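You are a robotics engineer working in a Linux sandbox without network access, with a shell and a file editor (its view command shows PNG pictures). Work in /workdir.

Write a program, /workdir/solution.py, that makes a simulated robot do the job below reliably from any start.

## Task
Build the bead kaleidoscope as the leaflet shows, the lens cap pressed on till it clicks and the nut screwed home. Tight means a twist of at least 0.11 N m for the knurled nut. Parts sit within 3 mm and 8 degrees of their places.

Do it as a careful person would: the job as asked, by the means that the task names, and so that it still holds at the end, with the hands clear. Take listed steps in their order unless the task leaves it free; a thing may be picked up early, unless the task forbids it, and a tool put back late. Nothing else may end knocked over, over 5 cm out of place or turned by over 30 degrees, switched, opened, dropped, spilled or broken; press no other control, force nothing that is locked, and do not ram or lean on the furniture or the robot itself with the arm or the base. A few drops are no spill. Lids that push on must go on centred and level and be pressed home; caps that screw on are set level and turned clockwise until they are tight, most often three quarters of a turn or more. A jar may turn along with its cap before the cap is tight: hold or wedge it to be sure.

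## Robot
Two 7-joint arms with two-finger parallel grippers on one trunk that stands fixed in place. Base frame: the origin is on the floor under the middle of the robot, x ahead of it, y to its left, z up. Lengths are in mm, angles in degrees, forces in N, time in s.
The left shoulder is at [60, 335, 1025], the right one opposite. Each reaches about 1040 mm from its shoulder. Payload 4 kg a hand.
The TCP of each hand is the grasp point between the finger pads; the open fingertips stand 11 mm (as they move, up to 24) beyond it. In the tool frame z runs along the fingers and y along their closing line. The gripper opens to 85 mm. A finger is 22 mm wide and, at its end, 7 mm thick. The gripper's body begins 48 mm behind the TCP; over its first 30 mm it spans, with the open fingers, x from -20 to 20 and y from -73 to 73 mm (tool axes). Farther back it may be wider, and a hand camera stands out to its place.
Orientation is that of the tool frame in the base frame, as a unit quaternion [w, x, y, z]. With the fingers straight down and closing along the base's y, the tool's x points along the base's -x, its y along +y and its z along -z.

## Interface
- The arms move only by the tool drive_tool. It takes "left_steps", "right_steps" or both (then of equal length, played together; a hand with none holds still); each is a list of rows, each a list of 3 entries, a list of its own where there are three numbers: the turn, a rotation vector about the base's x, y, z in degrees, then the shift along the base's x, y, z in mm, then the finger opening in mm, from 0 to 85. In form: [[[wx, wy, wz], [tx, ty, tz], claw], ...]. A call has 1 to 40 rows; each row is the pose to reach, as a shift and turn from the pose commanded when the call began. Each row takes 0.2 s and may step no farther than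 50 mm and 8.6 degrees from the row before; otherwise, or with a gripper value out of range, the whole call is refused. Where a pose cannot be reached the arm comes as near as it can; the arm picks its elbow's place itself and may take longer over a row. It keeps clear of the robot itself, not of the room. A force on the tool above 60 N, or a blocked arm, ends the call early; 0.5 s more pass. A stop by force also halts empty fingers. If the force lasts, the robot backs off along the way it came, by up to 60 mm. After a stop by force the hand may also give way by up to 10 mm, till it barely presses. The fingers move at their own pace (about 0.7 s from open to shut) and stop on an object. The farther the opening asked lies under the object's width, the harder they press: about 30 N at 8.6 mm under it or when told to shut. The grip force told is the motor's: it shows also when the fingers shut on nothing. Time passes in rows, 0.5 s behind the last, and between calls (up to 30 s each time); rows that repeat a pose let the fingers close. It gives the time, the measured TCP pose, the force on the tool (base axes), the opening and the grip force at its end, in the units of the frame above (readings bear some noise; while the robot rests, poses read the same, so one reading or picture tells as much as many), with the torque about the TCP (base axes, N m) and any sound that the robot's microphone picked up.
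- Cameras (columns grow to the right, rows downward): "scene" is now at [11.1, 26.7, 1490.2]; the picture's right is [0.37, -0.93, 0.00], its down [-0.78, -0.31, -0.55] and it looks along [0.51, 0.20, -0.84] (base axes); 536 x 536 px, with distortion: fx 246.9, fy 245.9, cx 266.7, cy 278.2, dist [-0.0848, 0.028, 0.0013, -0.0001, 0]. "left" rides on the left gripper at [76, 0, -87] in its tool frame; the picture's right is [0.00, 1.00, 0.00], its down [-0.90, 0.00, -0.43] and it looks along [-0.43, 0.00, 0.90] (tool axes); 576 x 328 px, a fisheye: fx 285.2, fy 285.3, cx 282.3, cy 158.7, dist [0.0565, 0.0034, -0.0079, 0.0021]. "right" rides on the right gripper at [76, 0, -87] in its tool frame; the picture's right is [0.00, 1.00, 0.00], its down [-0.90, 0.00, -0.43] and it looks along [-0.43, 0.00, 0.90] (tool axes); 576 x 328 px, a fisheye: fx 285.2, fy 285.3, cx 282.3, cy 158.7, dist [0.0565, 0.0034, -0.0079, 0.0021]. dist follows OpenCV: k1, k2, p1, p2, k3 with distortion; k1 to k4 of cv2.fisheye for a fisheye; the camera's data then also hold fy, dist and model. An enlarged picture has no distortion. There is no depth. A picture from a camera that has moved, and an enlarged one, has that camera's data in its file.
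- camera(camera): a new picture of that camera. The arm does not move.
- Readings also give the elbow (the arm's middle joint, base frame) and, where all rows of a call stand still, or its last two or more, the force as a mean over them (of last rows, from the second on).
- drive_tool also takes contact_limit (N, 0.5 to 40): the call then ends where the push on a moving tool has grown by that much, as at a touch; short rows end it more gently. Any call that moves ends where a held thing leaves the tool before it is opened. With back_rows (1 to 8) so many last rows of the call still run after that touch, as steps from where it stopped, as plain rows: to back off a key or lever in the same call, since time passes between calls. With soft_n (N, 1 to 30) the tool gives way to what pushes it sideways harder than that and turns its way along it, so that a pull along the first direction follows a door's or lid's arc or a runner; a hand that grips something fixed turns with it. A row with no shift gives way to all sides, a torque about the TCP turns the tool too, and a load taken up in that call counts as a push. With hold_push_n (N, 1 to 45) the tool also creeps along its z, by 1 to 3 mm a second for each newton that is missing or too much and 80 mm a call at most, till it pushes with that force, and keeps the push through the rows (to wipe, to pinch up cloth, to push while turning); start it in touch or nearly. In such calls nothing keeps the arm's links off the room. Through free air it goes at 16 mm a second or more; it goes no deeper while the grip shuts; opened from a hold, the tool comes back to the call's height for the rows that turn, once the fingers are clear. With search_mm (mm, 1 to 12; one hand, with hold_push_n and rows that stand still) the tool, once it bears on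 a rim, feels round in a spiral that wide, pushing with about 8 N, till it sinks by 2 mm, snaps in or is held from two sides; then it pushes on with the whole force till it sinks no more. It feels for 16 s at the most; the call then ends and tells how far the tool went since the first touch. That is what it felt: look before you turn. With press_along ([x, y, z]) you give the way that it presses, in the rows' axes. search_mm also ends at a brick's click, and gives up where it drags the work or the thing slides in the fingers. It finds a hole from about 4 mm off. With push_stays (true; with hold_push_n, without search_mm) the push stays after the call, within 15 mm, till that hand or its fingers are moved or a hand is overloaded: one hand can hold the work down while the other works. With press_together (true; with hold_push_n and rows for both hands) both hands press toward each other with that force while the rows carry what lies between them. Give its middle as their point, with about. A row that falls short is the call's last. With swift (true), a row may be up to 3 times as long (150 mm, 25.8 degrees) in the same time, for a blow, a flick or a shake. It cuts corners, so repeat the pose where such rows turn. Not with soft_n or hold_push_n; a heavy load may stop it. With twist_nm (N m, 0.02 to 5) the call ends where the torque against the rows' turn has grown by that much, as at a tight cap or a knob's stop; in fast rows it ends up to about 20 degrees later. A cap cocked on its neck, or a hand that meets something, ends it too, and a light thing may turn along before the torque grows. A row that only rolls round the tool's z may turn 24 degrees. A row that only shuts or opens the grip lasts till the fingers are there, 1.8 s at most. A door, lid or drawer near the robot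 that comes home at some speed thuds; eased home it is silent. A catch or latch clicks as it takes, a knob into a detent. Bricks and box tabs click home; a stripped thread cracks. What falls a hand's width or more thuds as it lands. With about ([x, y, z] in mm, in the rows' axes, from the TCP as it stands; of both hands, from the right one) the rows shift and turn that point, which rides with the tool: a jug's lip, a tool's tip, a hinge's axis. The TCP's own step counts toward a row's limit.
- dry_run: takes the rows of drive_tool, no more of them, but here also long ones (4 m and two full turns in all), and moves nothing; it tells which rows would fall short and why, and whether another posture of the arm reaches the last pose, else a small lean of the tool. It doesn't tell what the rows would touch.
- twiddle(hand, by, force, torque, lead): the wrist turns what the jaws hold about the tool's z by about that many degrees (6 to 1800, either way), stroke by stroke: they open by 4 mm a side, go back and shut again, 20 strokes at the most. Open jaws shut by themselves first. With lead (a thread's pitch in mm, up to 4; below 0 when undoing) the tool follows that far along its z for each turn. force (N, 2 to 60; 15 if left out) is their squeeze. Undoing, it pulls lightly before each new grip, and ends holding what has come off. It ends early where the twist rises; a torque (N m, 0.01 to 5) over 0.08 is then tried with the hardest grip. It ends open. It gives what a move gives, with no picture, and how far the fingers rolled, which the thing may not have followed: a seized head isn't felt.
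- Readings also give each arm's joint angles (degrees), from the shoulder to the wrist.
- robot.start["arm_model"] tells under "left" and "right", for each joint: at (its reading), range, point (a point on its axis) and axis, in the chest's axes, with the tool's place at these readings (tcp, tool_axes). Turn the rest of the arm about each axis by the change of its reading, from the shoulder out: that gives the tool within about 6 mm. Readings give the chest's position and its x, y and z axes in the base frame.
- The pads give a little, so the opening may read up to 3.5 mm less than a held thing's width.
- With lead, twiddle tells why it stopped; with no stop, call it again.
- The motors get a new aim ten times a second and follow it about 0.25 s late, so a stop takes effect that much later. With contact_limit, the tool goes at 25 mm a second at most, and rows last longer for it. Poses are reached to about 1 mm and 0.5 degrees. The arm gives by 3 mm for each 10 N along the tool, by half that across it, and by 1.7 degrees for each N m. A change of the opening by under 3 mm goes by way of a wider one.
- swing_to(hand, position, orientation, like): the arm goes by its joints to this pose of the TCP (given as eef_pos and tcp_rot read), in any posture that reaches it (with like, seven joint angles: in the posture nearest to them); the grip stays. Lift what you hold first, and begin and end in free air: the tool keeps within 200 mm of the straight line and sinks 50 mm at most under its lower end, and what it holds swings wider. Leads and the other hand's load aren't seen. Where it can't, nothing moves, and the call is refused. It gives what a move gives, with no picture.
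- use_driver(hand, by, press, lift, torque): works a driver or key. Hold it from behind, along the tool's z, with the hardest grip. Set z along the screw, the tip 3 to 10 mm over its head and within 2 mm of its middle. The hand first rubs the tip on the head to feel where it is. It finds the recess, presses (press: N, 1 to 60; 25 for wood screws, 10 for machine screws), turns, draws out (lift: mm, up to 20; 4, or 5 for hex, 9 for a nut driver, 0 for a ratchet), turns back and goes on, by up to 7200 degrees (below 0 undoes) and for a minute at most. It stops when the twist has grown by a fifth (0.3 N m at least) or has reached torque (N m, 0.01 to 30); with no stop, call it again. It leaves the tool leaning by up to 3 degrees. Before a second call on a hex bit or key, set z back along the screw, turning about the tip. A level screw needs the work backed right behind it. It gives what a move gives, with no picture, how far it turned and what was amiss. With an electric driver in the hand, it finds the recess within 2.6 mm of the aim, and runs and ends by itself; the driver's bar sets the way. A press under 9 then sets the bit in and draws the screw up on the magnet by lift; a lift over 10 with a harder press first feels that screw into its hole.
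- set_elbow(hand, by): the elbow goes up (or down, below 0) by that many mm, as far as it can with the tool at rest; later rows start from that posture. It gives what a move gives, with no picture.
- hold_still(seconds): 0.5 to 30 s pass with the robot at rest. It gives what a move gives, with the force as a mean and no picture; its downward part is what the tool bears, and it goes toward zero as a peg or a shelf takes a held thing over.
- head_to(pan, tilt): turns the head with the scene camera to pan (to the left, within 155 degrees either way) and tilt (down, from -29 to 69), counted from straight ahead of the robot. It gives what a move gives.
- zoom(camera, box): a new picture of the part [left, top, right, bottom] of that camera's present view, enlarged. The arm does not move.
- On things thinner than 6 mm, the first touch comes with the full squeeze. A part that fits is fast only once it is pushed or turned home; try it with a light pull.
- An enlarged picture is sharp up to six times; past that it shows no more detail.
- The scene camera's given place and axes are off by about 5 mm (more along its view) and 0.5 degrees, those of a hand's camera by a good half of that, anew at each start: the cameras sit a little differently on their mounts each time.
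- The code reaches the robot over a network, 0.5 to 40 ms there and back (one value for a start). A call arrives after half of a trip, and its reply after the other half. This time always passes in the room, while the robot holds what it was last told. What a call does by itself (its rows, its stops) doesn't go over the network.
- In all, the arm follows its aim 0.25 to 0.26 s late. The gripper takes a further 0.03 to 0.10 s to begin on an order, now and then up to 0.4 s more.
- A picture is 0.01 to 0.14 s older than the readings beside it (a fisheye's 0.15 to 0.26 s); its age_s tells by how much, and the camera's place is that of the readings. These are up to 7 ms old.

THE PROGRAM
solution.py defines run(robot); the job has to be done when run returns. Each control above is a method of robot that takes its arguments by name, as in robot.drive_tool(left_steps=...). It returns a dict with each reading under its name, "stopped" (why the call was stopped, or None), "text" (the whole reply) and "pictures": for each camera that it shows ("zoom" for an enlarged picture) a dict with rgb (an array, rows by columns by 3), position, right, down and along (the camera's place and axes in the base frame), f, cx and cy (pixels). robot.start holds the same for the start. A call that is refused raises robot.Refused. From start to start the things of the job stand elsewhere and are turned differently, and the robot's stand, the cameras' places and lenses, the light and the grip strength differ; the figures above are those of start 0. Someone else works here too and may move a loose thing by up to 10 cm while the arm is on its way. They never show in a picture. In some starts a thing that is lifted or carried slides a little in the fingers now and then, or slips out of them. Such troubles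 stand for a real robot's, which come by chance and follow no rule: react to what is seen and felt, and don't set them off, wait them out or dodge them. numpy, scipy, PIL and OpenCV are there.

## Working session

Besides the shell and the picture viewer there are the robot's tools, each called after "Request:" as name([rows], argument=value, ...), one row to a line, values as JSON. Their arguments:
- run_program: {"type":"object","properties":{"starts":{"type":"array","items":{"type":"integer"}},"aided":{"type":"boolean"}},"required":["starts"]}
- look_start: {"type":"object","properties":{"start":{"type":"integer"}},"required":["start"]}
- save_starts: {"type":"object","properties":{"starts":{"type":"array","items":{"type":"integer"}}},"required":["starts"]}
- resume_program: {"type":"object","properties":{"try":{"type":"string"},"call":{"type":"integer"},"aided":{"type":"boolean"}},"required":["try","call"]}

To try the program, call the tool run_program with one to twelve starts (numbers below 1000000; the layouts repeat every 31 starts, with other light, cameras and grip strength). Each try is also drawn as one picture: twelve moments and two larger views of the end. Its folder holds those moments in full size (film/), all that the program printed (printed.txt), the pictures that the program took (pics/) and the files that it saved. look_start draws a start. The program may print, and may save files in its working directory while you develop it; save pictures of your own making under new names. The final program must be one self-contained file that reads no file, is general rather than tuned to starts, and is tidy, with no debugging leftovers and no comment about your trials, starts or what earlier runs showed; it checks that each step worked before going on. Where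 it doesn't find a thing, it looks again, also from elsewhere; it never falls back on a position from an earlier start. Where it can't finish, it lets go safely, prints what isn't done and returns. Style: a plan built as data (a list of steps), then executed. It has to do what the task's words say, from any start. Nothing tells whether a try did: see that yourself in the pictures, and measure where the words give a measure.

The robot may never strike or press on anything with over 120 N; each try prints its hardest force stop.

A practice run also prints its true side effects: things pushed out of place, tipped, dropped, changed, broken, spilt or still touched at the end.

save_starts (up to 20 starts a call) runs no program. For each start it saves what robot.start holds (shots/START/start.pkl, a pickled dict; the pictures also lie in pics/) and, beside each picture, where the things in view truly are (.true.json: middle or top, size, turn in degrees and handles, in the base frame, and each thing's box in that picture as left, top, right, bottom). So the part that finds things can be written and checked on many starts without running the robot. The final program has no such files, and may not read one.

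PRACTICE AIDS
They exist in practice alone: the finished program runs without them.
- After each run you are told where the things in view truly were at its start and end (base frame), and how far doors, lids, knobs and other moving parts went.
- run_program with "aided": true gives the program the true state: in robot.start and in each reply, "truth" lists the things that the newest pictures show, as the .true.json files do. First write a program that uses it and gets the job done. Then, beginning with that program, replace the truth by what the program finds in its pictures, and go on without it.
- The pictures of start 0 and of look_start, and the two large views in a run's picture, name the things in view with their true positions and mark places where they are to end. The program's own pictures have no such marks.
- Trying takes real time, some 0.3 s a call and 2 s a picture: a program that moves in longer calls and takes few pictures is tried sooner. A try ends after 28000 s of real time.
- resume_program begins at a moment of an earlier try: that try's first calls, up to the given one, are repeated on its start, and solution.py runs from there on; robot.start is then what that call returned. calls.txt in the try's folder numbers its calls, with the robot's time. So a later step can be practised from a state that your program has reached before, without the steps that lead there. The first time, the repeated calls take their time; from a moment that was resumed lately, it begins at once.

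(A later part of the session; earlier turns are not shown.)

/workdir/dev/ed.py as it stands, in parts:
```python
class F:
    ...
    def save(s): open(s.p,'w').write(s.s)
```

```bash
cd /workdir/dev && python3 - <<'EOF'
import glob
from PIL import Image, ImageDraw
M=Image.new('RGB',(6*220,2*220+3*220))
for i,s in enumerate(range(131,143)):
    f=sorted(glob.glob(f'/workdir/runs/047_start{s}/pics/*_zoom.png'))[-1]
    im=Image.open(f).convert('RGB').resize((220,220)); ImageDraw.Draw(im).text((5,5),str(s),fill='yellow')
    M.paste(im,(i%6*220,i//6*220))
for i,f in enumerate(sorted(glob.glob('/workdir/runs/047_start141/pics/*_zoom.png'))[6:24]):
    im=Image.open(f).convert('RGB').resize((220,220)); ImageDraw.Draw(im).text((5,5),'141 '+f[-12:-9],fill='yellow')
    M.paste(im,(i%6*220,440+i//6*220))
M.save('/workdir/dev/ends047.png')
EOF
grep zoom ../runs/047_start141/calls.txt | head -26 | tr '\n' ';'
```

```text
6 16.8 s zoom;8 18.6 s zoom;10 20.3 s zoom;12 22.1 s zoom;14 36.1 s zoom;17 39.0 s zoom;29 59.5 s zoom;31 63.1 s zoom;34 70.9 s zoom;41 82.4 s zoom;49 99.4 s zoom;51 102.0 s zoom;54 111.3 s zoom;58 116.4 s zoom;60 119.0 s zoom;64 129.9 s zoom;72 141.5 s zoom;90 166.5 s zoom;97 182.8 s zoom;101 195.5 s zoom;109 207.9 s zoom;120 230.3 s zoom;122 233.4 s zoom;125 242.7 s zoom;132 252.8 s zoom;140 269.1 s zoom;
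```

View /workdir/dev/ends047.png

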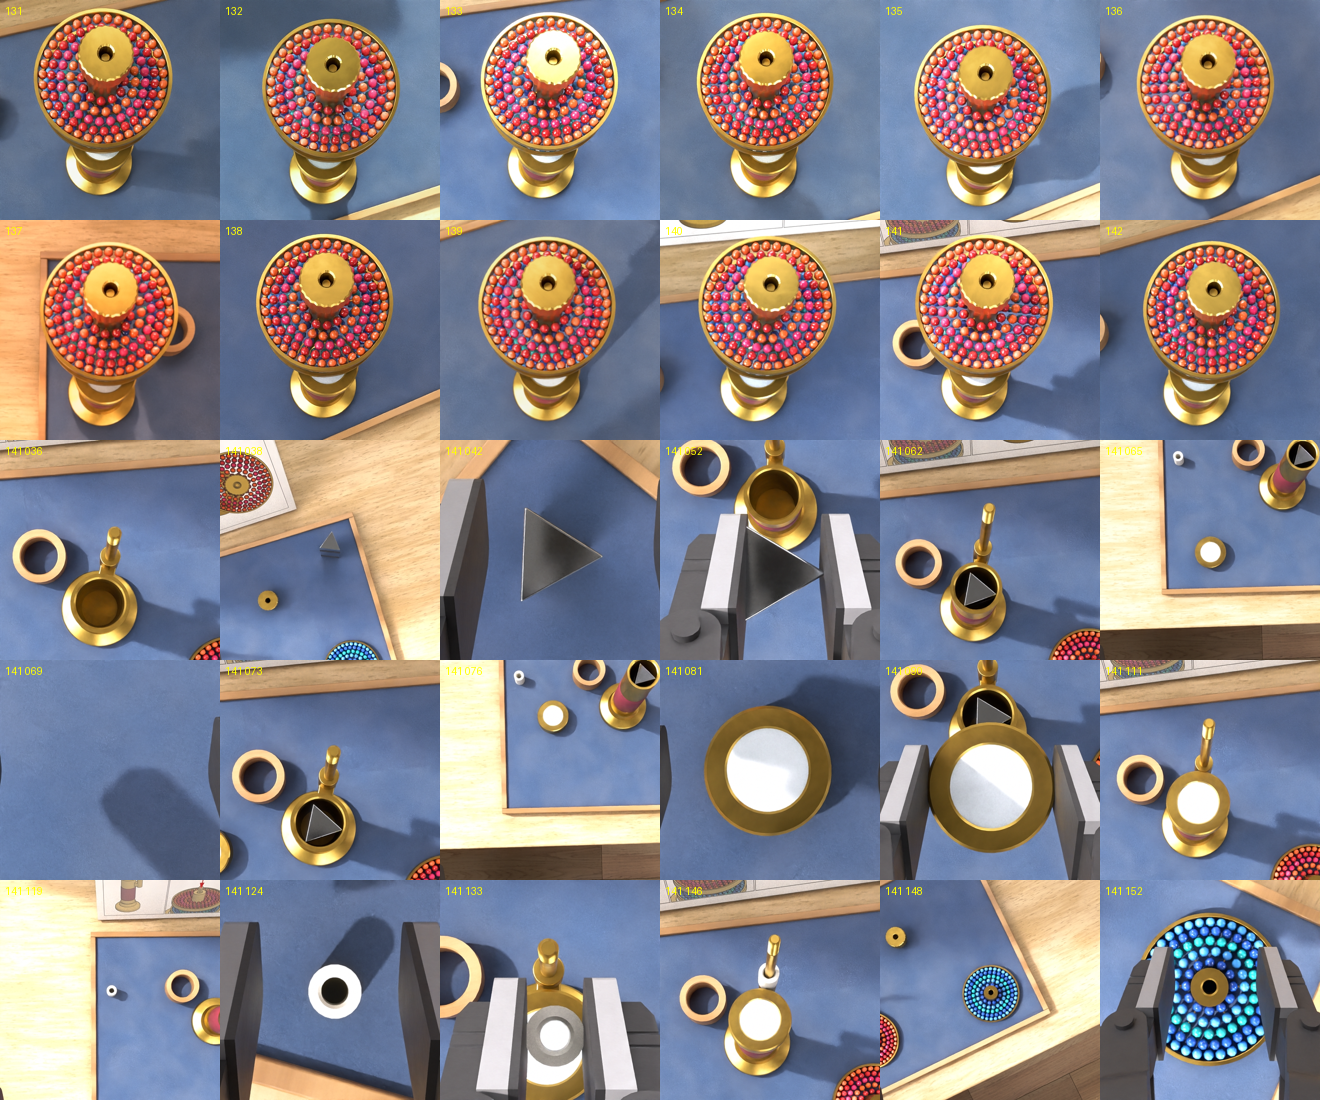

